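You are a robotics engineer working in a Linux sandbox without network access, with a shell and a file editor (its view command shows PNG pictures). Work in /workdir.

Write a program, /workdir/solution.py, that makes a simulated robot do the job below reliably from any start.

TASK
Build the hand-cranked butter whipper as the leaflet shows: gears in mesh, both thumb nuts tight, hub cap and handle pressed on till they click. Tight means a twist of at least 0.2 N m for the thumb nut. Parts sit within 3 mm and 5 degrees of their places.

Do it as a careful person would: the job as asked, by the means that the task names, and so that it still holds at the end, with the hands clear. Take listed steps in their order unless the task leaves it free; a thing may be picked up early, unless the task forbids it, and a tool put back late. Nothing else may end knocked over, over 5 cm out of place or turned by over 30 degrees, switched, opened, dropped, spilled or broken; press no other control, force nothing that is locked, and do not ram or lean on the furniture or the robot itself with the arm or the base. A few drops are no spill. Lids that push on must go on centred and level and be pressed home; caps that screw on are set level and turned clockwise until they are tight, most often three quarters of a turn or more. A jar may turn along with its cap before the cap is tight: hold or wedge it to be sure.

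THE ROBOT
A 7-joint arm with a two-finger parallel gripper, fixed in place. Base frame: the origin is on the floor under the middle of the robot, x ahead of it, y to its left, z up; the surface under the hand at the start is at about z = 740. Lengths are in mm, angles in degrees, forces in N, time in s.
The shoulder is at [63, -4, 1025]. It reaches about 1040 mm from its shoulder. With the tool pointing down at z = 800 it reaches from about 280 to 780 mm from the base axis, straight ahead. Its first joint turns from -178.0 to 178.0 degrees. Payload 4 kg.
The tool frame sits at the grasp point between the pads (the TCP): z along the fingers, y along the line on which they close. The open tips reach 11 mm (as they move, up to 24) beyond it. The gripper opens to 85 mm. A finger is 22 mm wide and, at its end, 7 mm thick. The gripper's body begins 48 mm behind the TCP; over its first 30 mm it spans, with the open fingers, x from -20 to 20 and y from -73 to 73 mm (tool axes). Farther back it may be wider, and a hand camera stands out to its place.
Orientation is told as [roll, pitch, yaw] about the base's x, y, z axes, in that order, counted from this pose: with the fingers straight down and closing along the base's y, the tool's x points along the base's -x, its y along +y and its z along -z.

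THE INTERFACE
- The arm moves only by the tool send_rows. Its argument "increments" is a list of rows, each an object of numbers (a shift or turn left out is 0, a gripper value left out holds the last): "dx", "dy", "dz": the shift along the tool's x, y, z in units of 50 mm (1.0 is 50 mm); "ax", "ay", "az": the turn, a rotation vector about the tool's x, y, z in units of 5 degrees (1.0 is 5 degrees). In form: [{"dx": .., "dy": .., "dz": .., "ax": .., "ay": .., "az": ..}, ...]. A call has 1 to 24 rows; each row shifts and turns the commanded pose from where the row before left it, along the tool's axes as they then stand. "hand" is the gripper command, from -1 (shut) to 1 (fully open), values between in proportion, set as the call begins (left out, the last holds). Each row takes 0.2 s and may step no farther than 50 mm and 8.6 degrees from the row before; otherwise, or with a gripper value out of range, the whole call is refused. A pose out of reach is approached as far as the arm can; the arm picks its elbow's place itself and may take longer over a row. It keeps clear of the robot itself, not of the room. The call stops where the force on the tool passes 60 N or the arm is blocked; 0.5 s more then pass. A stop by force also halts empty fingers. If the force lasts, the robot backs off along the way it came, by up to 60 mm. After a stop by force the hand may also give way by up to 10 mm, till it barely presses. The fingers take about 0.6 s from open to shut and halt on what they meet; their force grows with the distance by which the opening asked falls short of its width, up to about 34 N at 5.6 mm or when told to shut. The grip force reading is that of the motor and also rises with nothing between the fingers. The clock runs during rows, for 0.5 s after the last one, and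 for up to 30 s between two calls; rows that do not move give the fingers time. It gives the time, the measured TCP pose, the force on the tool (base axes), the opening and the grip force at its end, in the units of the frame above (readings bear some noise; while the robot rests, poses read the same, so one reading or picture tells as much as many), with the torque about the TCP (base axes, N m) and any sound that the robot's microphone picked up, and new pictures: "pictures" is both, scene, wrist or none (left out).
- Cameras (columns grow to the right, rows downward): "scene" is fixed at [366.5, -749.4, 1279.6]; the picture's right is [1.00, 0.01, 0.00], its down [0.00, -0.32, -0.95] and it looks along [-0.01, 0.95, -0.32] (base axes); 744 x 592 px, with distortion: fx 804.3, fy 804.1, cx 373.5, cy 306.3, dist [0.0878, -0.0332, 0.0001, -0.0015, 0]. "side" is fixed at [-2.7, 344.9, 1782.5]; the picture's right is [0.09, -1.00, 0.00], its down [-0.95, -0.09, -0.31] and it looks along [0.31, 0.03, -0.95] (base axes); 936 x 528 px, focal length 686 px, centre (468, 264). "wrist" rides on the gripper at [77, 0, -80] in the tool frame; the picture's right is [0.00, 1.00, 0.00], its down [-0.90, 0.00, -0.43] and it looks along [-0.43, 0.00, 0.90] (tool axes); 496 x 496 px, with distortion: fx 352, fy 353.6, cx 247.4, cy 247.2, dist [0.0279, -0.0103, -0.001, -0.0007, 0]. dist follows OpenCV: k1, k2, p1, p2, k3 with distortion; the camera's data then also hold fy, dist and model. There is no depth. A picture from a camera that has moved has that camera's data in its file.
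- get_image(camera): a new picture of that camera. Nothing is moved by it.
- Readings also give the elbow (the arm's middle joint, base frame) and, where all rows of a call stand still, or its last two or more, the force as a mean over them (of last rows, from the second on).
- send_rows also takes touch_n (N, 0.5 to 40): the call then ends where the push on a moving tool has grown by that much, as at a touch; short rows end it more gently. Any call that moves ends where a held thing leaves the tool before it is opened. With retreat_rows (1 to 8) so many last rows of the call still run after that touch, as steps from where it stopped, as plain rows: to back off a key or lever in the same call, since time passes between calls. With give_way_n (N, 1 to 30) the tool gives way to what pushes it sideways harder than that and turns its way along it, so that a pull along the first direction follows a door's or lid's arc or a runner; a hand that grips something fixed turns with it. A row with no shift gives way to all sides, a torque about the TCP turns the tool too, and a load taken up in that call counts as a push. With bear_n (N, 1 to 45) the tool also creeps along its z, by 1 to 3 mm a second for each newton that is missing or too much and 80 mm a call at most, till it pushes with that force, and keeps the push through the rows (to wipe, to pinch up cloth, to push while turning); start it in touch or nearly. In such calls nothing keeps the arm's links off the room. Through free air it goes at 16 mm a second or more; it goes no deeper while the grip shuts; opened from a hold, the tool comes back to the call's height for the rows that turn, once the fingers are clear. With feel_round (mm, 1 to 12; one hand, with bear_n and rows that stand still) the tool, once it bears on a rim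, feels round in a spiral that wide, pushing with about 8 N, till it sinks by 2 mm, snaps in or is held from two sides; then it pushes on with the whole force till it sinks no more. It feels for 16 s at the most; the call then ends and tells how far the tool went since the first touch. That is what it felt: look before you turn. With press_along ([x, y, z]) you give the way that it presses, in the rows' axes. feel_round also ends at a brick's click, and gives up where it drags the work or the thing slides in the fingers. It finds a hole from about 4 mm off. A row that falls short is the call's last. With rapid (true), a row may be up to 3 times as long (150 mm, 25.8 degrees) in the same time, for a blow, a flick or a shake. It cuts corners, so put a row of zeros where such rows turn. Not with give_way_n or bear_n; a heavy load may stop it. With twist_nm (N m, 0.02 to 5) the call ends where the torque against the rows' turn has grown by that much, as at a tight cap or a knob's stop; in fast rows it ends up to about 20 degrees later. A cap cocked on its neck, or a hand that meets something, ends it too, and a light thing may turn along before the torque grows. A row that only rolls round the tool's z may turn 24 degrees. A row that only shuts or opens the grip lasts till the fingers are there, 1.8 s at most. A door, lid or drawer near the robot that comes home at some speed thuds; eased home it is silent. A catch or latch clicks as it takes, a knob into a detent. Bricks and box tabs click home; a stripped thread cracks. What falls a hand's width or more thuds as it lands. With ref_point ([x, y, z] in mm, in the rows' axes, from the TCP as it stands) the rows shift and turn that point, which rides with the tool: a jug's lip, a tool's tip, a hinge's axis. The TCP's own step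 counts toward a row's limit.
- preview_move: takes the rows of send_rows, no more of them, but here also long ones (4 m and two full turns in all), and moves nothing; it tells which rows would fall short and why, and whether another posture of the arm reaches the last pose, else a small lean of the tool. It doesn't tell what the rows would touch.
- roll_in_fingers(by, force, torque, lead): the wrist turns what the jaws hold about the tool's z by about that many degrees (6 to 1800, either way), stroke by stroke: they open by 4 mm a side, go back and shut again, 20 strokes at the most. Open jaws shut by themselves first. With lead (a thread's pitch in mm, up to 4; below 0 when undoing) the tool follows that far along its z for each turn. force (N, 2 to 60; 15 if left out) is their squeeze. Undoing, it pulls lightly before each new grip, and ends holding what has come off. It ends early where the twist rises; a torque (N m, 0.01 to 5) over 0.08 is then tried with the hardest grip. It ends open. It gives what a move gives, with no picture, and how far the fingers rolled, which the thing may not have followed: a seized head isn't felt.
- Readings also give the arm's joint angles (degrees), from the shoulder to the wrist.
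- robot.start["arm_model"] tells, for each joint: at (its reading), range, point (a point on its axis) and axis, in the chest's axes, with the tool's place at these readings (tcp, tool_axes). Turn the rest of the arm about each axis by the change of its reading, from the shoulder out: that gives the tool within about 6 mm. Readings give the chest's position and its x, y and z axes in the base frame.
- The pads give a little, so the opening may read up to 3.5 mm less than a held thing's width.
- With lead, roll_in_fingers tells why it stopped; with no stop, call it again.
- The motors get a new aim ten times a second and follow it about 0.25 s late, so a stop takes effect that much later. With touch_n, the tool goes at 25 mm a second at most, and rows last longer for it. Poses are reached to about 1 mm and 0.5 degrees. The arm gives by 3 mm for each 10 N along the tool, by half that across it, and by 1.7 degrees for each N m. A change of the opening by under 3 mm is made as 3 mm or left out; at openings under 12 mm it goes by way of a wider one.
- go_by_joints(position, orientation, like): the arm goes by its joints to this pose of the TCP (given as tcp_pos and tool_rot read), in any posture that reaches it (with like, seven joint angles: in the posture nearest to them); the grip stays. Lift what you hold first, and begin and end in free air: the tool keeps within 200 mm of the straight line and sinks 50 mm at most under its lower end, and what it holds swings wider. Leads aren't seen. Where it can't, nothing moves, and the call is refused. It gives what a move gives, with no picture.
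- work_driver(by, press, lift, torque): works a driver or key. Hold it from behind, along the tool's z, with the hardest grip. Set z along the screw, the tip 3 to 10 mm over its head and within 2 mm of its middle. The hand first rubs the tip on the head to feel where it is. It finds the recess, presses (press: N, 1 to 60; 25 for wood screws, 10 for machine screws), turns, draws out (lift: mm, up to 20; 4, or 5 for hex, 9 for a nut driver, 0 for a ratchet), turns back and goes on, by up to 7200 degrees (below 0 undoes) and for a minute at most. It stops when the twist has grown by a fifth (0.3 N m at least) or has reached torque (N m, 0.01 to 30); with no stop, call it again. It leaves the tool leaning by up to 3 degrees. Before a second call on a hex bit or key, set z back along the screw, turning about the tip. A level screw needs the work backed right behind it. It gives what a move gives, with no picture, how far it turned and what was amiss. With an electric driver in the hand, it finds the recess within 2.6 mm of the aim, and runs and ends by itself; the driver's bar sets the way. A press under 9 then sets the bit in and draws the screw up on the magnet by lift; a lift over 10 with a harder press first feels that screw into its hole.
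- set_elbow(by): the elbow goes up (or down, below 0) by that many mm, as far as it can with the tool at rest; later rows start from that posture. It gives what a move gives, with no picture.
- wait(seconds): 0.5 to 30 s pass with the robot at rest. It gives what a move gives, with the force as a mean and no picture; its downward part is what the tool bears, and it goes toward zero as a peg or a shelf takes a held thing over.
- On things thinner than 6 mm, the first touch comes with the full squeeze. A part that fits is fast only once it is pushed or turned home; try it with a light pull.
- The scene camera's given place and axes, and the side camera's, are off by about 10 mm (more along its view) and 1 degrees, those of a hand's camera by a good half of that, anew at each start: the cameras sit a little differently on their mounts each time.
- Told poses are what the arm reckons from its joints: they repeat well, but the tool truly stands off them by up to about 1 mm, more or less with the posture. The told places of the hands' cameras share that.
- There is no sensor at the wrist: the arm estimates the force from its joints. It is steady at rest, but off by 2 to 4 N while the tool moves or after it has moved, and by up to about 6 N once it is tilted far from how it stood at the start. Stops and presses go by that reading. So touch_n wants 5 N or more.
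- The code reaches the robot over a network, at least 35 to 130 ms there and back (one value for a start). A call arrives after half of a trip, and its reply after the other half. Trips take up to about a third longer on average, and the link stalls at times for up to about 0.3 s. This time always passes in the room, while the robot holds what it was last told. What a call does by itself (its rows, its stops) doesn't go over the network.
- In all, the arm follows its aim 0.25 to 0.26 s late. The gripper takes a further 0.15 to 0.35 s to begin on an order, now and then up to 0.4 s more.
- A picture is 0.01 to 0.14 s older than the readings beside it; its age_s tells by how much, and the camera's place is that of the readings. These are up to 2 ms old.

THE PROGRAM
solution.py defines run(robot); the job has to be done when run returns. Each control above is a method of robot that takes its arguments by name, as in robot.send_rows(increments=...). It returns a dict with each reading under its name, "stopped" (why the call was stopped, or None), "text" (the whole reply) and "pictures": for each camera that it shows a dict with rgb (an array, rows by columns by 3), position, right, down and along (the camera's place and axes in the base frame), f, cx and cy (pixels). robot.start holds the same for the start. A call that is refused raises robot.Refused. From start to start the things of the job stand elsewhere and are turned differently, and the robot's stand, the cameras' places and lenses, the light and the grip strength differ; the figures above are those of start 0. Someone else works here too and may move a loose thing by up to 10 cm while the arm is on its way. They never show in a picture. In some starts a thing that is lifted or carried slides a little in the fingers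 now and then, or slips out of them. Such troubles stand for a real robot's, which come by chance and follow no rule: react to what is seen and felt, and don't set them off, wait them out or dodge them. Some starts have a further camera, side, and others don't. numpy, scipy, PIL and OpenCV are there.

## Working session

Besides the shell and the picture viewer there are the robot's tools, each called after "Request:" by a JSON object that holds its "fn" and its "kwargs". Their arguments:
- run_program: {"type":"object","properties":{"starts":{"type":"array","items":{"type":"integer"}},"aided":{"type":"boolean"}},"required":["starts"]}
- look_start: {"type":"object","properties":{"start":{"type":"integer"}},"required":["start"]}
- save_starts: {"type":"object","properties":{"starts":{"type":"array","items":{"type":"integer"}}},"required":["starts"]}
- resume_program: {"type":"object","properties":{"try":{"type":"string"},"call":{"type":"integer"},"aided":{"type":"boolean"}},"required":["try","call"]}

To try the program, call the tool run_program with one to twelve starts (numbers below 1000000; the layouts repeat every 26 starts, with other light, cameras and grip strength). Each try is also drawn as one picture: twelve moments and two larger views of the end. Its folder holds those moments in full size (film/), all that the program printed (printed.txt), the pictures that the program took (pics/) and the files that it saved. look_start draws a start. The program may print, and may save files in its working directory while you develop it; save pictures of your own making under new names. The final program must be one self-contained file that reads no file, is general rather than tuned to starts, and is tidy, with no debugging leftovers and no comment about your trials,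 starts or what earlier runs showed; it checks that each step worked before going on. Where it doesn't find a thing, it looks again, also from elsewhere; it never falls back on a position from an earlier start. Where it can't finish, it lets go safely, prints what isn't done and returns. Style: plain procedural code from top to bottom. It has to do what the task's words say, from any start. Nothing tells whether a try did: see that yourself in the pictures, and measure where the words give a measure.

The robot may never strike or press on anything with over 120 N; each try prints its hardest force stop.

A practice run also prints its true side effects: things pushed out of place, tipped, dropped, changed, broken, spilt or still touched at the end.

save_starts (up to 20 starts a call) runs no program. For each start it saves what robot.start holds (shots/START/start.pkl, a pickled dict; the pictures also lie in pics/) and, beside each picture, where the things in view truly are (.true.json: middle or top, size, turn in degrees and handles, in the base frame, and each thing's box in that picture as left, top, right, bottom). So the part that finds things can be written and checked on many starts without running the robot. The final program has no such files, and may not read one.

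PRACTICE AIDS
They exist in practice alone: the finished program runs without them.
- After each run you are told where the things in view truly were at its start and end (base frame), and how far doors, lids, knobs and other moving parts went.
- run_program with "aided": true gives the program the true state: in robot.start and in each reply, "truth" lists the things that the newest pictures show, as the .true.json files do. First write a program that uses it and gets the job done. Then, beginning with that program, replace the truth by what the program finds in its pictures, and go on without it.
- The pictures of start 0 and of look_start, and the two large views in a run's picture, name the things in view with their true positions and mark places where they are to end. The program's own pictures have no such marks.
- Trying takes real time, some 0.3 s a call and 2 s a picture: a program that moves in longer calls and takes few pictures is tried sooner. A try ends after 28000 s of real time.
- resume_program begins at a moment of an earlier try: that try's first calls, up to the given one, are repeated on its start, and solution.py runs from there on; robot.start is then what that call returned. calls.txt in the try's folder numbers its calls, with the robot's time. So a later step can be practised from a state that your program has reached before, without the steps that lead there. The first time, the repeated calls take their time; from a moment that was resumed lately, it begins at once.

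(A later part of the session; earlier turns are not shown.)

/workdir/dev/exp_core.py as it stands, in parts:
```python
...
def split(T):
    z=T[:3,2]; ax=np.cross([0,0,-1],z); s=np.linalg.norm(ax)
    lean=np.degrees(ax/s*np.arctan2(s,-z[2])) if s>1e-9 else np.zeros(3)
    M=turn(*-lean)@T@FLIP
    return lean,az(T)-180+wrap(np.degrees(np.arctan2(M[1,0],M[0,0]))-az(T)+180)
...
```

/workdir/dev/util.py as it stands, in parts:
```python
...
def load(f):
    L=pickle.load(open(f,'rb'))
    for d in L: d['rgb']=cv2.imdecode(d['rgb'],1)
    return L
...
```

Request:
{"fn": "run_program", "kwargs": {"starts": [89,90,102,103,79,83,87,100], "aided": true}}

```text
start 89: the program ran to its end; ended at 826 s after 346 calls; force stops 0; side effects: none; picture: runs/031_start89/film.png
truly, at the start (base frame, mm): whipper base middle [334.0, 494.0, 807.0], turned -44.0 degrees; whipper bowl middle [54.0, 541.0, 775.0], turned -94.0 degrees; geared lid middle [153.0, 776.0, 772.0], turned 60.0 degrees; bridge bar middle [630.0, 446.0, 755.0], turned 36.0 degrees; wire beater middle [268.0, 646.0, 780.0], turned -68.0 degrees; brass pinion middle [439.0, 248.0, 745.0], turned 75.0 degrees; blue double gear middle [464.0, 537.0, 751.0], turned -59.0 degrees; red crank gear middle [482.0, 373.0, 767.0], turned 99.0 degrees; crank arm middle [179.0, 606.0, 753.0], turned -23.0 degrees; black spacer sleeve middle [258.0, 391.0, 753.0], turned -47.0 degrees; black spacer sleeve middle [270.0, 321.0, 753.0], turned 21.0 degrees; thumb nut middle [307.0, 385.0, 746.0], turned 47.0 degrees; thumb nut middle [574.0, 304.0, 746.0], turned 112.0 degrees; black hub cap middle [399.0, 296.0, 746.0], turned 122.0 degrees; wooden crank handle middle [703.0, 342.0, 753.0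], turned 9.0 degrees; whipper leaflet middle [508.0, 711.0, 873.0], turned -45.0 degrees
truly, at the end (base frame, mm): whipper base middle [333.0, 494.0, 807.0], turned -44.0 degrees; whipper bowl middle [333.0, 495.0, 789.0], turned -109.0 degrees; geared lid middle [334.0, 494.0, 844.0], turned -44.0 degrees; bridge bar middle [334.0, 493.0, 859.0], turned -44.0 degrees; wire beater middle [331.0, 498.0, 800.0], turned -60.0 degrees; brass pinion middle [334.0, 494.0, 835.0], turned 0.0 degrees; blue double gear middle [362.0, 516.0, 842.0], turned -57.0 degrees; red crank gear middle [351.0, 477.0, 870.0], turned 72.0 degrees; crank arm middle [368.0, 460.0, 891.0], turned -46.0 degrees; black spacer sleeve middle [382.0, 446.0, 843.0], turned 13.0 degrees; black spacer sleeve middle [285.0, 541.0, 843.0], turned 6.0 degrees; thumb nut middle [382.0, 447.0, 868.0], turned -1.0 degrees; thumb nut middle [284.0, 541.0, 868.0], turned 120.0 degrees; black hub cap middle [352.0, 476.0, 896.0], turned 135.0 degrees; wooden crank handle middle [388.0, 440.0, 904.0], turned -95.0 degrees; whipper leaflet middle [508.0, 711.0, 873.0], turned -45.0 degrees
blue gear: it is no longer where it was
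calls 346 pics 103 real 2265 clock 825.5

start 90: the program ran to its end; ended at 1109 s after 445 calls; force stops 1, the hardest at 78 N; side effects: none; picture: runs/031_start90/film.png
truly, at the start (base frame, mm): whipper base middle [500.0, 375.0, 807.0], turned -90.0 degrees; whipper bowl middle [358.0, 608.0, 775.0], turned -101.0 degrees; geared lid middle [541.0, 701.0, 772.0], turned 135.0 degrees; bridge bar middle [532.0, 143.0, 755.0], turned -5.0 degrees; wire beater middle [541.0, 534.0, 780.0], turned 105.0 degrees; brass pinion middle [583.0, 43.0, 745.0], turned 156.0 degrees; blue double gear middle [405.0, 511.0, 751.0], turned -180.0 degrees; red crank gear middle [612.0, 216.0, 767.0], turned 179.0 degrees; crank arm middle [369.0, 242.0, 753.0], turned -78.0 degrees; black spacer sleeve middle [370.0, 387.0, 753.0], turned 36.0 degrees; black spacer sleeve middle [622.0, 308.0, 753.0], turned -50.0 degrees; thumb nut middle [370.0, 152.0, 746.0], turned -17.0 degrees; thumb nut middle [732.0, 111.0, 746.0], turned -157.0 degrees; black hub cap middle [401.0, 102.0, 746.0], turned 68.0 degrees; wooden crank handle middle [370.0, 16.0, 753.0], turned 178.0 degrees; copper pot middle [580.0, -125.0, 784.0], turned -90.0 degrees
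truly, at the end (base frame, mm): whipper base middle [500.0, 375.0, 807.0], turned -89.0 degrees; whipper bowl middle [500.0, 375.0, 789.0], turned -101.0 degrees; geared lid middle [500.0, 375.0, 844.0], turned 91.0 degrees; bridge bar middle [500.0, 375.0, 859.0], turned 91.0 degrees; wire beater middle [500.0, 370.0, 800.0], turned 90.0 degrees; brass pinion middle [500.0, 375.0, 835.0], turned -90.0 degrees; blue double gear middle [464.0, 379.0, 842.0], turned 145.0 degrees; red crank gear middle [500.0, 399.0, 870.0], turned 151.0 degrees; crank arm middle [499.0, 423.0, 891.0], turned 90.0 degrees; black spacer sleeve middle [501.0, 307.0, 843.0], turned 22.0 degrees; black spacer sleeve middle [499.0, 443.0, 843.0], turned 11.0 degrees; thumb nut middle [500.0, 307.0, 868.0], turned -44.0 degrees; thumb nut middle [499.0, 443.0, 868.0], turned -154.0 degrees; black hub cap middle [500.0, 400.0, 896.0], turned 97.0 degrees; wooden crank handle middle [675.0, 21.0, 753.0], turned 91.0 degrees; copper pot middle [580.0, -125.0, 784.0], turned -90.0 degrees
sleeve: stopped in row 20: the force on the tool passed its limit at 78 N (the readings are from after the stop); the commanded pose is now the measured one
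handle: a pose was out of reach
handle: a pose was out of reach
handle: a pose was out of reach
handle: a pose was out of reach
handle: a pose was out of reach
handle: a pose was out of reach
Stopped (no way with the handle). Not done: handle
calls 445 pics 161 real 2963 clock 1109.0

start 102: the program ran to its end; ended at 837 s after 355 calls; force stops 0; side effects: none; picture: runs/031_start102/film.png
truly, at the start (base frame, mm): whipper base middle [451.0, 526.0, 807.0], turned 7.0 degrees; whipper bowl middle [196.0, 548.0, 775.0], turned 44.0 degrees; geared lid middle [137.0, 687.0, 772.0], turned 55.0 degrees; bridge bar middle [720.0, 336.0, 755.0], turned 30.0 degrees; wire beater middle [290.0, 627.0, 780.0], turned -94.0 degrees; brass pinion middle [245.0, 445.0, 745.0], turned 51.0 degrees; blue double gear middle [574.0, 211.0, 751.0], turned -137.0 degrees; red crank gear middle [619.0, 440.0, 767.0], turned -20.0 degrees; crank arm middle [299.0, 756.0, 753.0], turned 33.0 degrees; black spacer sleeve middle [445.0, 331.0, 753.0], turned 101.0 degrees; black spacer sleeve middle [682.0, 400.0, 753.0], turned -34.0 degrees; thumb nut middle [451.0, 204.0, 746.0], turned -58.0 degrees; thumb nut middle [567.0, 358.0, 746.0], turned 100.0 degrees; black hub cap middle [566.0, 103.0, 746.0], turned 174.0 degrees; wooden crank handle middle [335.0, 420.0, 753.0], turned 45.0 degrees; copper onion dome middle [647.0, 117.0, 780.0], turned -45.0 degrees
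truly, at the end (base frame, mm): whipper base middle [451.0, 525.0, 807.0], turned 7.0 degrees; whipper bowl middle [450.0, 525.0, 789.0], turned 12.0 degrees; geared lid middle [451.0, 525.0, 844.0], turned -173.0 degrees; bridge bar middle [451.0, 526.0, 859.0], turned -173.0 degrees; wire beater middle [451.0, 529.0, 800.0], turned -105.0 degrees; brass pinion middle [450.0, 525.0, 835.0], turned 16.0 degrees; blue double gear middle [450.0, 490.0, 842.0], turned -92.0 degrees; red crank gear middle [427.0, 522.0, 870.0], turned 6.0 degrees; crank arm middle [402.0, 519.0, 890.0], turned -173.0 degrees; black spacer sleeve middle [518.0, 534.0, 843.0], turned 115.0 degrees; black spacer sleeve middle [383.0, 517.0, 843.0], turned 116.0 degrees; thumb nut middle [518.0, 533.0, 868.0], turned -47.0 degrees; thumb nut middle [383.0, 517.0, 868.0], turned 97.0 degrees; black hub cap middle [426.0, 522.0, 896.0], turned -170.0 degrees; wooden crank handle middle [375.0, 516.0, 903.0], turned -124.0 degrees; whipper leaflet middle [602.0, 708.0, 873.0], turned -45.0 degrees
calls 355 pics 98 real 2402 clock 836.7

start 103: the program ran to its end; ended at 873 s after 359 calls; force stops 0; side effects: none; picture: runs/031_start103/film.png
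truly, at the start (base frame, mm): whipper base middle [444.0, 567.0, 807.0], turned -40.0 degrees; whipper bowl middle [156.0, 654.0, 775.0], turned -47.0 degrees; geared lid middle [278.0, 831.0, 772.0], turned 46.0 degrees; bridge bar middle [562.0, 464.0, 755.0], turned 45.0 degrees; wire beater middle [315.0, 647.0, 780.0], turned -136.0 degrees; brass pinion middle [302.0, 555.0, 745.0], turned 48.0 degrees; blue double gear middle [261.0, 508.0, 751.0], turned -59.0 degrees; red crank gear middle [690.0, 357.0, 767.0], turned 107.0 degrees; crank arm middle [355.0, 762.0, 753.0], turned 73.0 degrees; black spacer sleeve middle [494.0, 283.0, 753.0], turned -23.0 degrees; black spacer sleeve middle [385.0, 457.0, 753.0], turned -33.0 degrees; thumb nut middle [449.0, 419.0, 746.0], turned 21.0 degrees; thumb nut middle [546.0, 260.0, 746.0], turned -20.0 degrees; black hub cap middle [562.0, 311.0, 746.0], turned 95.0 degrees; wooden crank handle middle [444.0, 334.0, 753.0], turned -3.0 degrees
truly, at the end (base frame, mm): whipper base middle [443.0, 567.0, 807.0], turned -40.0 degrees; whipper bowl middle [444.0, 567.0, 789.0], turned -30.0 degrees; geared lid middle [443.0, 567.0, 844.0], turned -40.0 degrees; bridge bar middle [443.0, 566.0, 859.0], turned -40.0 degrees; wire beater middle [448.0, 567.0, 800.0], turned 180.0 degrees; brass pinion middle [443.0, 567.0, 835.0], turned 60.0 degrees; blue double gear middle [470.0, 590.0, 842.0], turned -80.0 degrees; red crank gear middle [462.0, 551.0, 870.0], turned -158.0 degrees; crank arm middle [481.0, 536.0, 890.0], turned -38.0 degrees; black spacer sleeve middle [391.0, 610.0, 843.0], turned 20.0 degrees; black spacer sleeve middle [496.0, 523.0, 843.0], turned -129.0 degrees; thumb nut middle [391.0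, 610.0, 868.0], turned 16.0 degrees; thumb nut middle [496.0, 524.0, 868.0], turned -38.0 degrees; black hub cap middle [463.0, 551.0, 896.0], turned 125.0 degrees; wooden crank handle middle [502.0, 519.0, 903.0], turned -27.0 degrees; bar rest middle [563.0, 464.0, 746.0], turned -44.0 degrees
handle: it slipped out of the fingers
calls 359 pics 104 real 2424 clock 873.3

start 79: the program ran to its end; ended at 799 s after 352 calls; force stops 0; side effects: none; picture: runs/031_start79/film.png
truly, at the start (base frame, mm): whipper base middle [291.0, 526.0, 807.0], turned -137.0 degrees; whipper bowl middle [87.0, 518.0, 775.0], turned 116.0 degrees; geared lid middle [59.0, 755.0, 772.0], turned 48.0 degrees; bridge bar middle [534.0, 327.0, 755.0], turned 44.0 degrees; wire beater middle [166.0, 683.0, 780.0], turned 135.0 degrees; brass pinion middle [215.0, 323.0, 745.0], turned 16.0 degrees; blue double gear middle [457.0, 220.0, 751.0], turned 61.0 degrees; red crank gear middle [422.0, 442.0, 767.0], turned 141.0 degrees; crank arm middle [169.0, 424.0, 753.0], turned 179.0 degrees; black spacer sleeve middle [222.0, 591.0, 753.0], turned 133.0 degrees; black spacer sleeve middle [611.0, 319.0, 753.0], turned -111.0 degrees; thumb nut middle [340.0, 331.0, 746.0], turned 7.0 degrees; thumb nut middle [312.0, 198.0, 746.0], turned 153.0 degrees; black hub cap middle [462.0, 330.0, 746.0], turned 43.0 degrees; wooden crank handle middle [266.0, 289.0, 753.0], turned -77.0 degrees; lid rest middle [59.0, 755.0, 746.0], turned -42.0 degrees
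truly, at the end (base frame, mm): whipper base middle [291.0, 526.0, 807.0], turned -137.0 degrees; whipper bowl middle [292.0, 525.0, 789.0], turned 101.0 degrees; geared lid middle [292.0, 526.0, 844.0], turned 43.0 degrees; bridge bar middle [291.0, 526.0, 859.0], turned 43.0 degrees; wire beater middle [292.0, 521.0, 800.0], turned 90.0 degrees; brass pinion middle [292.0, 525.0, 835.0], turned 30.0 degrees; blue double gear middle [271.0, 555.0, 842.0], turned 149.0 degrees; red crank gear middle [309.0, 542.0, 870.0], turned 159.0 degrees; crank arm middle [328.0, 557.0, 891.0], turned 40.0 degrees; black spacer sleeve middle [341.0, 572.0, 843.0], turned 179.0 degrees; black spacer sleeve middle [241.0, 479.0, 843.0], turned -51.0 degrees; thumb nut middle [242.0, 479.0, 868.0], turned 13.0 degrees; thumb nut middle [341.0, 573.0, 868.0], turned 143.0 degrees; black hub cap middle [310.0, 542.0, 896.0], turned 57.0 degrees; wooden crank handle middle [349.0, 575.0, 904.0], turned -116.0 degrees; whipper leaflet middle [435.0, 728.0, 873.0], turned -44.0 degrees
lid: the fingers did not close on it
calls 352 pics 100 real 2284 clock 798.7

start 83: the program ran to its end; ended at 866 s after 375 calls; force stops 0; side effects: none; picture: runs/031_start83/film.png
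truly, at the start (base frame, mm): whipper base middle [368.0, 584.0, 807.0], turned -48.0 degrees; whipper bowl middle [121.0, 626.0, 775.0], turned -47.0 degrees; geared lid middle [140.0, 837.0, 772.0], turned 39.0 degrees; bridge bar middle [579.0, 331.0, 755.0], turned 62.0 degrees; wire beater middle [210.0, 577.0, 780.0], turned 137.0 degrees; brass pinion middle [471.0, 413.0, 745.0], turned 158.0 degrees; blue double gear middle [148.0, 472.0, 751.0], turned -6.0 degrees; red crank gear middle [330.0, 459.0, 767.0], turned -43.0 degrees; crank arm middle [228.0, 748.0, 753.0], turned 86.0 degrees; black spacer sleeve middle [193.0, 379.0, 753.0], turned -52.0 degrees; black spacer sleeve middle [425.0, 386.0, 753.0], turned -23.0 degrees; thumb nut middle [249.0, 413.0, 746.0], turned -125.0 degrees; thumb nut middle [477.0, 329.0, 746.0], turned 108.0 degrees; black hub cap middle [258.0, 339.0, 746.0], turned 142.0 degrees; wooden crank handle middle [405.0, 273.0, 753.0], turned 27.0 degrees; copper onion dome middle [541.0, 152.0, 780.0], turned -45.0 degrees
truly, at the end (base frame, mm): whipper base middle [367.0, 584.0, 807.0], turned -47.0 degrees; whipper bowl middle [367.0, 584.0, 789.0], turned -32.0 degrees; geared lid middle [367.0, 583.0, 844.0], turned -47.0 degrees; bridge bar middle [367.0, 583.0, 859.0], turned -47.0 degrees; wire beater middle [369.0, 579.0, 800.0], turned 105.0 degrees; brass pinion middle [368.0, 584.0, 835.0], turned -75.0 degrees; blue double gear middle [397.0, 604.0, 842.0], turned -26.0 degrees; red crank gear middle [383.0, 565.0, 870.0], turned -49.0 degrees; crank arm middle [399.0, 547.0, 891.0], turned -49.0 degrees; black spacer sleeve middle [413.0, 533.0, 843.0], turned 9.0 degrees; black spacer sleeve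 middle [321.0, 633.0, 843.0], turned -7.0 degrees; thumb nut middle [321.0, 633.0, 868.0], turned -130.0 degrees; thumb nut middle [413.0, 534.0, 868.0], turned 116.0 degrees; black hub cap middle [384.0, 564.0, 896.0], turned 133.0 degrees; wooden crank handle middle [417.0, 526.0, 904.0], turned -138.0 degrees; whipper leaflet middle [552.0, 699.0, 873.0], turned -45.0 degrees
sleeve: the fingers did not get round it
sleeve: it is no longer where it was
calls 375 pics 102 real 2429 clock 866.1

start 87: the program ran to its end; ended at 925 s after 384 calls; force stops 0; side effects: none; picture: runs/031_start87/film.png
truly, at the start (base frame, mm): whipper base middle [438.0, 523.0, 807.0], turned -128.0 degrees; whipper bowl middle [174.0, 531.0, 775.0], turned 78.0 degrees; geared lid middle [242.0, 730.0, 772.0], turned 51.0 degrees; bridge bar middle [699.0, 293.0, 755.0], turned 44.0 degrees; wire beater middle [354.0, 636.0, 780.0], turned 31.0 degrees; brass pinion middle [631.0, 132.0, 745.0], turned -78.0 degrees; blue double gear middle [571.0, 456.0, 751.0], turned 81.0 degrees; red crank gear middle [658.0, 412.0, 767.0], turned -118.0 degrees; crank arm middle [287.0, 431.0, 753.0], turned -6.0 degrees; black spacer sleeve middle [550.0, 182.0, 753.0], turned 75.0 degrees; black spacer sleeve middle [370.0, 420.0, 753.0], turned -123.0 degrees; thumb nut middle [802.0, 290.0, 746.0], turned -56.0 degrees; thumb nut middle [483.0, 340.0, 746.0], turned 19.0 degrees; black hub cap middle [381.0, 282.0, 746.0], turned 166.0 degrees; wooden crank handle middle [574.0, 287.0, 753.0], turned -135.0 degrees; copper onion dome middle [682.0, 81.0, 780.0], turned -45.0 degrees
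truly, at the end (base frame, mm): whipper base middle [438.0, 523.0, 807.0], turned -128.0 degrees; whipper bowl middle [438.0, 524.0, 789.0], turned 47.0 degrees; geared lid middle [438.0, 524.0, 844.0], turned -128.0 degrees; bridge bar middle [437.0, 523.0, 859.0], turned -129.0 degrees; wire beater middle [434.0, 522.0, 800.0], turned 29.0 degrees; brass pinion middle [438.0, 524.0, 835.0], turned 29.0 degrees; blue double gear middle [463.0, 498.0, 842.0], turned 164.0 degrees; red crank gear middle [423.0, 505.0, 870.0], turned -69.0 degrees; crank arm middle [407.0, 487.0, 890.0], turned -130.0 degrees; black spacer sleeve middle [480.0, 577.0, 843.0], turned 119.0 degrees; black spacer sleeve middle [396.0, 470.0, 843.0], turned 12.0 degrees; thumb nut middle [396.0, 470.0, 868.0], turned -31.0 degrees; thumb nut middle [480.0, 577.0, 868.0], turned 15.0 degrees; black hub cap middle [422.0, 504.0, 896.0], turned 178.0 degrees; wooden crank handle middle [389.0, 465.0, 903.0], turned -40.0 degrees; whipper leaflet middle [666.0, 637.0, 873.0], turned -40.0 degrees
beater: it is no longer where it was
calls 384 pics 99 real 2557 clock 924.7

start 100: the program ran to its end; ended at 862 s after 371 calls; force stops 0; side effects: none; picture: runs/031_start100/film.png
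truly, at the start (base frame, mm): whipper base middle [380.0, 609.0, 807.0], turned -133.0 degrees; whipper bowl middle [91.0, 632.0, 775.0], turned 40.0 degrees; geared lid middle [216.0, 745.0, 772.0], turned -131.0 degrees; bridge bar middle [731.0, 360.0, 755.0], turned 27.0 degrees; wire beater middle [183.0, 559.0, 780.0], turned 33.0 degrees; brass pinion middle [379.0, 405.0, 745.0], turned 172.0 degrees; blue double gear middle [332.0, 350.0, 751.0], turned -4.0 degrees; red crank gear middle [554.0, 431.0, 767.0], turned -123.0 degrees; crank arm middle [538.0, 253.0, 753.0], turned -53.0 degrees; black spacer sleeve middle [288.0, 427.0, 753.0], turned 25.0 degrees; black spacer sleeve middle [644.0, 288.0, 753.0], turned -57.0 degrees; thumb nut middle [416.0, 277.0, 746.0], turned 111.0 degrees; thumb nut middle [541.0, 138.0, 746.0], turned -70.0 degrees; black hub cap middle [330.0, 480.0, 746.0], turned -118.0 degrees; wooden crank handle middle [412.0, 474.0, 753.0], turned -133.0 degrees
truly, at the end (base frame, mm): whipper base middle [380.0, 609.0, 807.0], turned -134.0 degrees; whipper bowl middle [380.0, 610.0, 789.0], turned 9.0 degrees; geared lid middle [380.0, 609.0, 844.0], turned -133.0 degrees; bridge bar middle [380.0, 609.0, 859.0], turned -134.0 degrees; wire beater middle [376.0, 609.0, 800.0], turned 15.0 degrees; brass pinion middle [380.0, 610.0, 835.0], turned -165.0 degrees; blue double gear middle [403.0, 581.0, 842.0], turned 72.0 degrees; red crank gear middle [364.0, 592.0, 870.0], turned -136.0 degrees; crank arm middle [346.0, 575.0, 890.0], turned -136.0 degrees; black spacer sleeve middle [333.0, 561.0, 843.0], turned -5.0 degrees; black spacer sleeve middle [427.0, 659.0, 843.0], turned -28.0 degrees; thumb nut middle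 [333.0, 560.0, 868.0], turned 105.0 degrees; thumb nut middle [427.0, 659.0, 868.0], turned -77.0 degrees; black hub cap middle [363.0, 591.0, 896.0], turned -104.0 degrees; wooden crank handle middle [326.0, 556.0, 903.0], turned -15.0 degrees; whipper leaflet middle [592.0, 707.0, 873.0], turned -41.0 degrees
calls 371 pics 100 real 2389 clock 862.0
```

```bash
cd /workdir; grep -n -B8 -A14 "STOPPED" runs/031_start90/log.txt | cut -c1-200 | head -50; sed -n '/STEP 13/,$p' runs/031_start90/log.txt | cut -c1-330 | head -34
```

```text
80-127   lowered 0 left -0.14 [-0.7  0.4] [0.1, 1.2, 1.8]
81-130   whipper 84 0.66 [0.4 0.3 0. ] -0.04
82-130   seated 0.72 [ 0.7 -0.1 -0.8] 0.0
83-130 ==== STEP 7 sleeve clock 347.0
84-133 found again sleeve [884.6 245.8 748.5] from [500.  375.2 740. ]
85-133   stopover [672.  12.] 98.69
86-133   detour 1812.0 1803.99
87-133 sleeve plan 1812.0 [880.5 210.5 809.9] lean 55.0 rolls 90.19 58.43
88:134    STOPPED stopped in row 20: the force on the tool passed its limit at 78 N (the readings are from after the stop); the 
89-134 TROUBLE sleeve stopped in row 20: the force on the tool passed its limit at 78 N (the readings are from after the stop); the commanded pose is now the measured one
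90-137   whipper 88 0.67 [-0.1 -0.2  0. ] -0.01
91-140 found again sleeve [621.1 307.  739.9] from [884.6 245.8 748.5]
92-140 sleeve plan 7.04 [621.6 307.3 821.4] lean 8.0 rolls 1.55 50.89
93-141   confirm sleeve 92 0.77 [ 0.8  1.  -0.1] 0.0
94-144   around 93 left -1.52 0.73 [ 0.1 -0.  -0.2] [-0.3 -0.1 -0.9]
95-146   slid? 0.64 0.66 [ 0.5  0.2 -0.8] [ 0.1 -1.3 -0. ]
96-146   grip 94 0.64 [ 0.1  0.2 -0.1] [ 0.  -1.4 -0. ] gap 16.8
97-147   grip 95 0.69 [ 0.1 -0.   0. ] [0.  0.1 0. ] gap 16.8
98-147   whipper 0.38 [0.1 0. ] -0.01 free 0.47 [0.5 0.6] 0.04
99-147   off [-0.3 -0.7 58.7] [ 0.2 -0.1 -0.1]
100-148   lowered 0 left 0.25 [-0.1  0.3] [-0.2, 1.2, -0.2]
101-151   whipper 96 0.66 [-0.1 -0.1  0. ] 0.0
102-151   seated 0.73 [-0.3  0.2 -0.4] 0.0
351 ==== STEP 13 handle clock 851.8
351   stopover [672.  12.] 98.69
351   detour 569.69 48.51
351 handle plan 48.51 [368.2  19.6 819.5] lean 20.41 rolls -25.88 -11.25
352   confirm handle 128 0.72 [-1.   1.7  0.1] 0.45
355   around 129 left 0.15 0.65 [-0.  -0.1 -0. ] [0.5 0.4 0.7]
357   grip 130 0.63 [0.5 0.  0.1] [ 0.   0.3 -0.1] gap 25.1
359   grip 131 0.73 [ 0. -0.  0.] [-0.   0.1 -0. ] gap 25.1
362 handle plan 35.35 [652.7   6.9 818.3] lean 46.68 rolls -1.17 64.37
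363   confirm handle 132 0.6 [ 0.4 -1.9 -0. ] 0.03
366   around 133 left 0.36 0.62 [-0.1  0.3 -0.1] [ 0.6 -0.4  0.2]
368   grip 134 0.64 [-1.1 -0.5  0. ] [-0.  -0.   2.8] gap 26.1
370    REACH out of reach, approached as far as the arm can: row 2 (row 2: joint 7 at its end (1 is at the shoulder); short by 6.0 mm and 2.0 degrees) [529.8, 338.3, 918.3] [24.3, 57.5, -63.3, 86.8, -93.0, -94.5, 175.5]
370 TROUBLE handle a pose was out of reach
372   grip 135 0.65 [-0.1  0.  -0. ] [ 0.  -0.   0.3] gap 26.1
376   whipper 136 0.66 [0.3 0.1 0. ] 0.02
376 handle plan 35.48 [653.    5.6 818.2] lean 46.68 rolls -1.52 64.41
377   confirm handle 137 0.61 [ 0.8 -0.7 -0. ] 1.22
380   around 138 left 0.75 0.63 [-0.1  0.3 -0.1] [0.  0.4 0.3]
382   grip 139 0.68 [-0.3  0.2 -0. ] [ 0.  -0.1 -0.2] gap 26.1
384    REACH out of reach, approached as far as the arm can: row 2 (row 2: joint 7 at its end (1 is at the shoulder); short by 14.0 mm and 5.0 degrees) [531.8, 331.7, 918.4] [22.2, 59.5, -67.5, 86.8, -91.1, -97.4, 175.0]
384 TROUBLE handle a pose was out of reach
386   grip 140 0.65 [-0.  0. -0.] [ 0.  -0.1 -0. ] gap 26.1
390   whipper 141 0.66 [-0.1  0.3  0. ] 0.03
390 handle plan 35.58 [653.8   4.6 818.1] lean 46.68 rolls -0.18 64.43
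391   confirm handle 142 0.6 [ 1.4  0.7 -0. ] 0.51
394   around 143 left 0.03 0.65 [ 0.1  0.1 -0.1] [0.8 0.2 0.3]
396   grip 144 0.68 [-0.4 -0.  -0. ] [-0.  -0.2  0.8] gap 26.1
398    REACH out of reach, approached as far as the arm can: row 2 (row 2: joint 7 at its end (1 is at the shoulder); short by 10.0 mm and 3.0 degrees) [531.2, 334.9, 917.7] [22.1, 61.5, -70.1, 86.7, -88.6, -100.0, 175.3]
398 TROUBLE handle a pose was out of reach
400   grip 145 0.66 [-0.  0.  0.] [ 0.  -0.   0.1] gap 26.1
404   whipper 146 0.65 [ 0.2 -0.2  0. ] -0.02
404 handle plan 35.71 [655.3   5.2 818. ] lean 46.68 rolls 0.12 64.44
405   confirm handle 147 0.56 [ 0.5  0.3 -0. ] 0.49
```

```bash
cd /workdir && cat > dev/end.py <<'E'
import sys,pickle,glob,re
for r in sys.argv[1:]:
    L=pickle.load(open(r+'/shots.pkl','rb')); T=L[-1]['truth'] or []
    log=open(r+'/log.txt').read()
    print(r[5:], {t['name'].split()[-1]+t['name'][0]:t['tilt'] for t in T if t.get('tilt') and 'leaflet' not in t['name']}, 'snaps',log.count('heard snap'),'pops',log.count('pop'), 'thud',log.count('thud'), re.findall(r'nut down (\d) ([\d]+)\S* \[.*?(\S+)\s*\]',log), 'lowered>0',len(re.findall(r'lowered [1-9]',log)))
E
python dev/end.py runs/031*; grep -h -A3 -B5 "TROUBLE" runs/031_start{79,83,103,87}/log.txt | cut -c1-170
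```

```text
031_start100 {'gearr': 3, 'armc': 4, 'capb': 3, 'handlew': 4} snaps 2 pops 0 thud 0 [('2', '2266', '-0.2'), ('2', '2233', '0.5')] lowered>0 6
031_start102 {'gearr': 3, 'armc': 5, 'capb': 3, 'handlew': 5} snaps 2 pops 0 thud 0 [('2', '2459', '0.7'), ('2', '2428', '-0.')] lowered>0 1
031_start103 {'gearr': 3, 'armc': 5, 'capb': 3, 'handlew': 5} snaps 2 pops 0 thud 0 [('2', '2389', '0.3'), ('2', '2284', '0.3')] lowered>0 3
031_start79 {'gearr': 2, 'armc': 4, 'capb': 2, 'handlew': 4} snaps 2 pops 0 thud 0 [('2', '2246', '0.6'), ('2', '2580', '-0.6')] lowered>0 0
031_start83 {'gearr': 2, 'armc': 4, 'capb': 2, 'handlew': 4} snaps 2 pops 0 thud 0 [('2', '2314', '0.8'), ('2', '2712', '0.5')] lowered>0 2
031_start87 {'gearr': 3, 'armc': 5, 'capb': 3, 'handlew': 5} snaps 2 pops 0 thud 0 [('2', '2261', '-0.5'), ('2', '2446', '-0.1')] lowered>0 4
031_start89 {'gearr': 2, 'armc': 4, 'capb': 2, 'handlew': 4} snaps 2 pops 0 thud 0 [('2', '2458', '-0.2'), ('2', '2232', '0.6')] lowered>0 2
031_start90 {'gearr': 2, 'armc': 4, 'capb': 2, 'handlew': 90} snaps 1 pops 0 thud 0 [('2', '2249', '0.6'), ('2', '2295', '-0.4')] lowered>0 0
42 lid plan 17.72 [ 42.2 734.5 843.2] lean 15.72 rolls -17.79 9.53
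43   confirm lid 30 0.8 [-0.2 -0.  -0.4] -179.95
43 lid plan 18.02 [ 73.5 769.  842.7] lean 15.64 rolls -13.58 11.78
44   confirm lid 31 0.79 [0.1 0.  0.6] 179.92
47   around 32 left -0.99 0.72 [-0.3  0.7  0.7] [ 0.3 -0.1 -0.1]
48 TROUBLE lid the fingers did not close on it
51   whipper 33 0.69 [-0.4  0.1  0. ] 0.11
51 lid plan 6.01 [ 42.2 734.6 843.5] lean 15.65 rolls -17.77 9.64
52   confirm lid 34 0.81 [-0.2  0.2 -1. ] -179.89
--
99   seated 0.89 [-0.2  0.6  0. ] 0.0
99 ==== STEP 7 sleeve clock 270.1
99 sleeve plan 8.1 [192.3 378.3 821.4] lean 8.0 rolls 3.34 72.76
100   confirm sleeve 54 0.88 [-0.3 -0.5 -0.1] 0.0
103   around 55 left -0.79 0.04 [-0.1  0.9 -0. ] [ 0.3  0.2 -0.5]
103 TROUBLE sleeve the fingers did not get round it
106   whipper 56 0.75 [-0.3  0.   0. ] 0.03
106 sleeve plan 8.1 [192.  377.8 821.3] lean 8.0 rolls 3.33 72.74
107   confirm sleeve 57 0.06 [ 1.3  1.7 -0. ] 0.0
107 TROUBLE sleeve it is no longer where it was
110   whipper 58 0.75 [-0.1 -0.2  0. ] -0.02
113 found again sleeve [145.7 432.1 739.9] from [192.2 378.4 739.8]
113 sleeve plan 8.09 [145.6 431.5 821.4] lean 8.0 rolls -3.04 72.73
--
314   confirm handle 87 0.67 [-0.7 -0.5 -0.1] 0.13
317   around 88 left 0.35 0.77 [-0.6 -0.1  0.2] [-0.4 -0.1  0.4]
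319   slid? 0.66 0.8 [0.  0.2 0.7] [ 0.  -0.6 -1.3]
319   grip 89 0.8 [0.  0.2 0.7] [ 0.  -0.6 -1.3] gap 25.2
320    STOPPED stopped in row 19: the held thing left the tool; the commanded pose is now the measured one
320 TROUBLE handle it slipped out of the fingers
323   whipper 90 0.72 [ 0.6 -0.2  0. ] -0.05
326 found again handle [466.4 465.2 753. ] from [425.2 334.  789. ]
326   stopover [540. 282.] 100.0
--
32   whipper 23 0.48 [-0.2 -0.1  0. ] 0.02
32   seated 0.85 [0.6 0.5 0.2] 0.0
32 ==== STEP 1 beater clock 110.4
32 beater plan 4.41 [358.2 638.6 862.3] lean 8.0 rolls -36.85 7.0
33   confirm beater 24 0.01 [-0.9  1.1  0. ] 0.69
33 TROUBLE beater it is no longer where it was
36   whipper 25 0.68 [-0.1  0.   0. ] 0.0
39 found again beater [372.4 717.8 739.6] from [357.7 638.3 739.8]
39 beater plan 9.81 [371.4 715.2 862.9] lean 16.0 rolls 3.31 9.05
```

```bash
cd /workdir && ls && wc -l src/*.py
```

```text
__pycache__
dev
pics
runs
shots
solution.py
src
start0
tmp
  102 src/10_geometry.py
  192 src/20_shapes.py
  189 src/30_vision.py
  252 src/40_finding.py
  164 src/50_motion.py
  124 src/60_planning.py
   85 src/70_survey.py
  145 src/80_taking.py
  294 src/85_setting.py
 1547 total
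```

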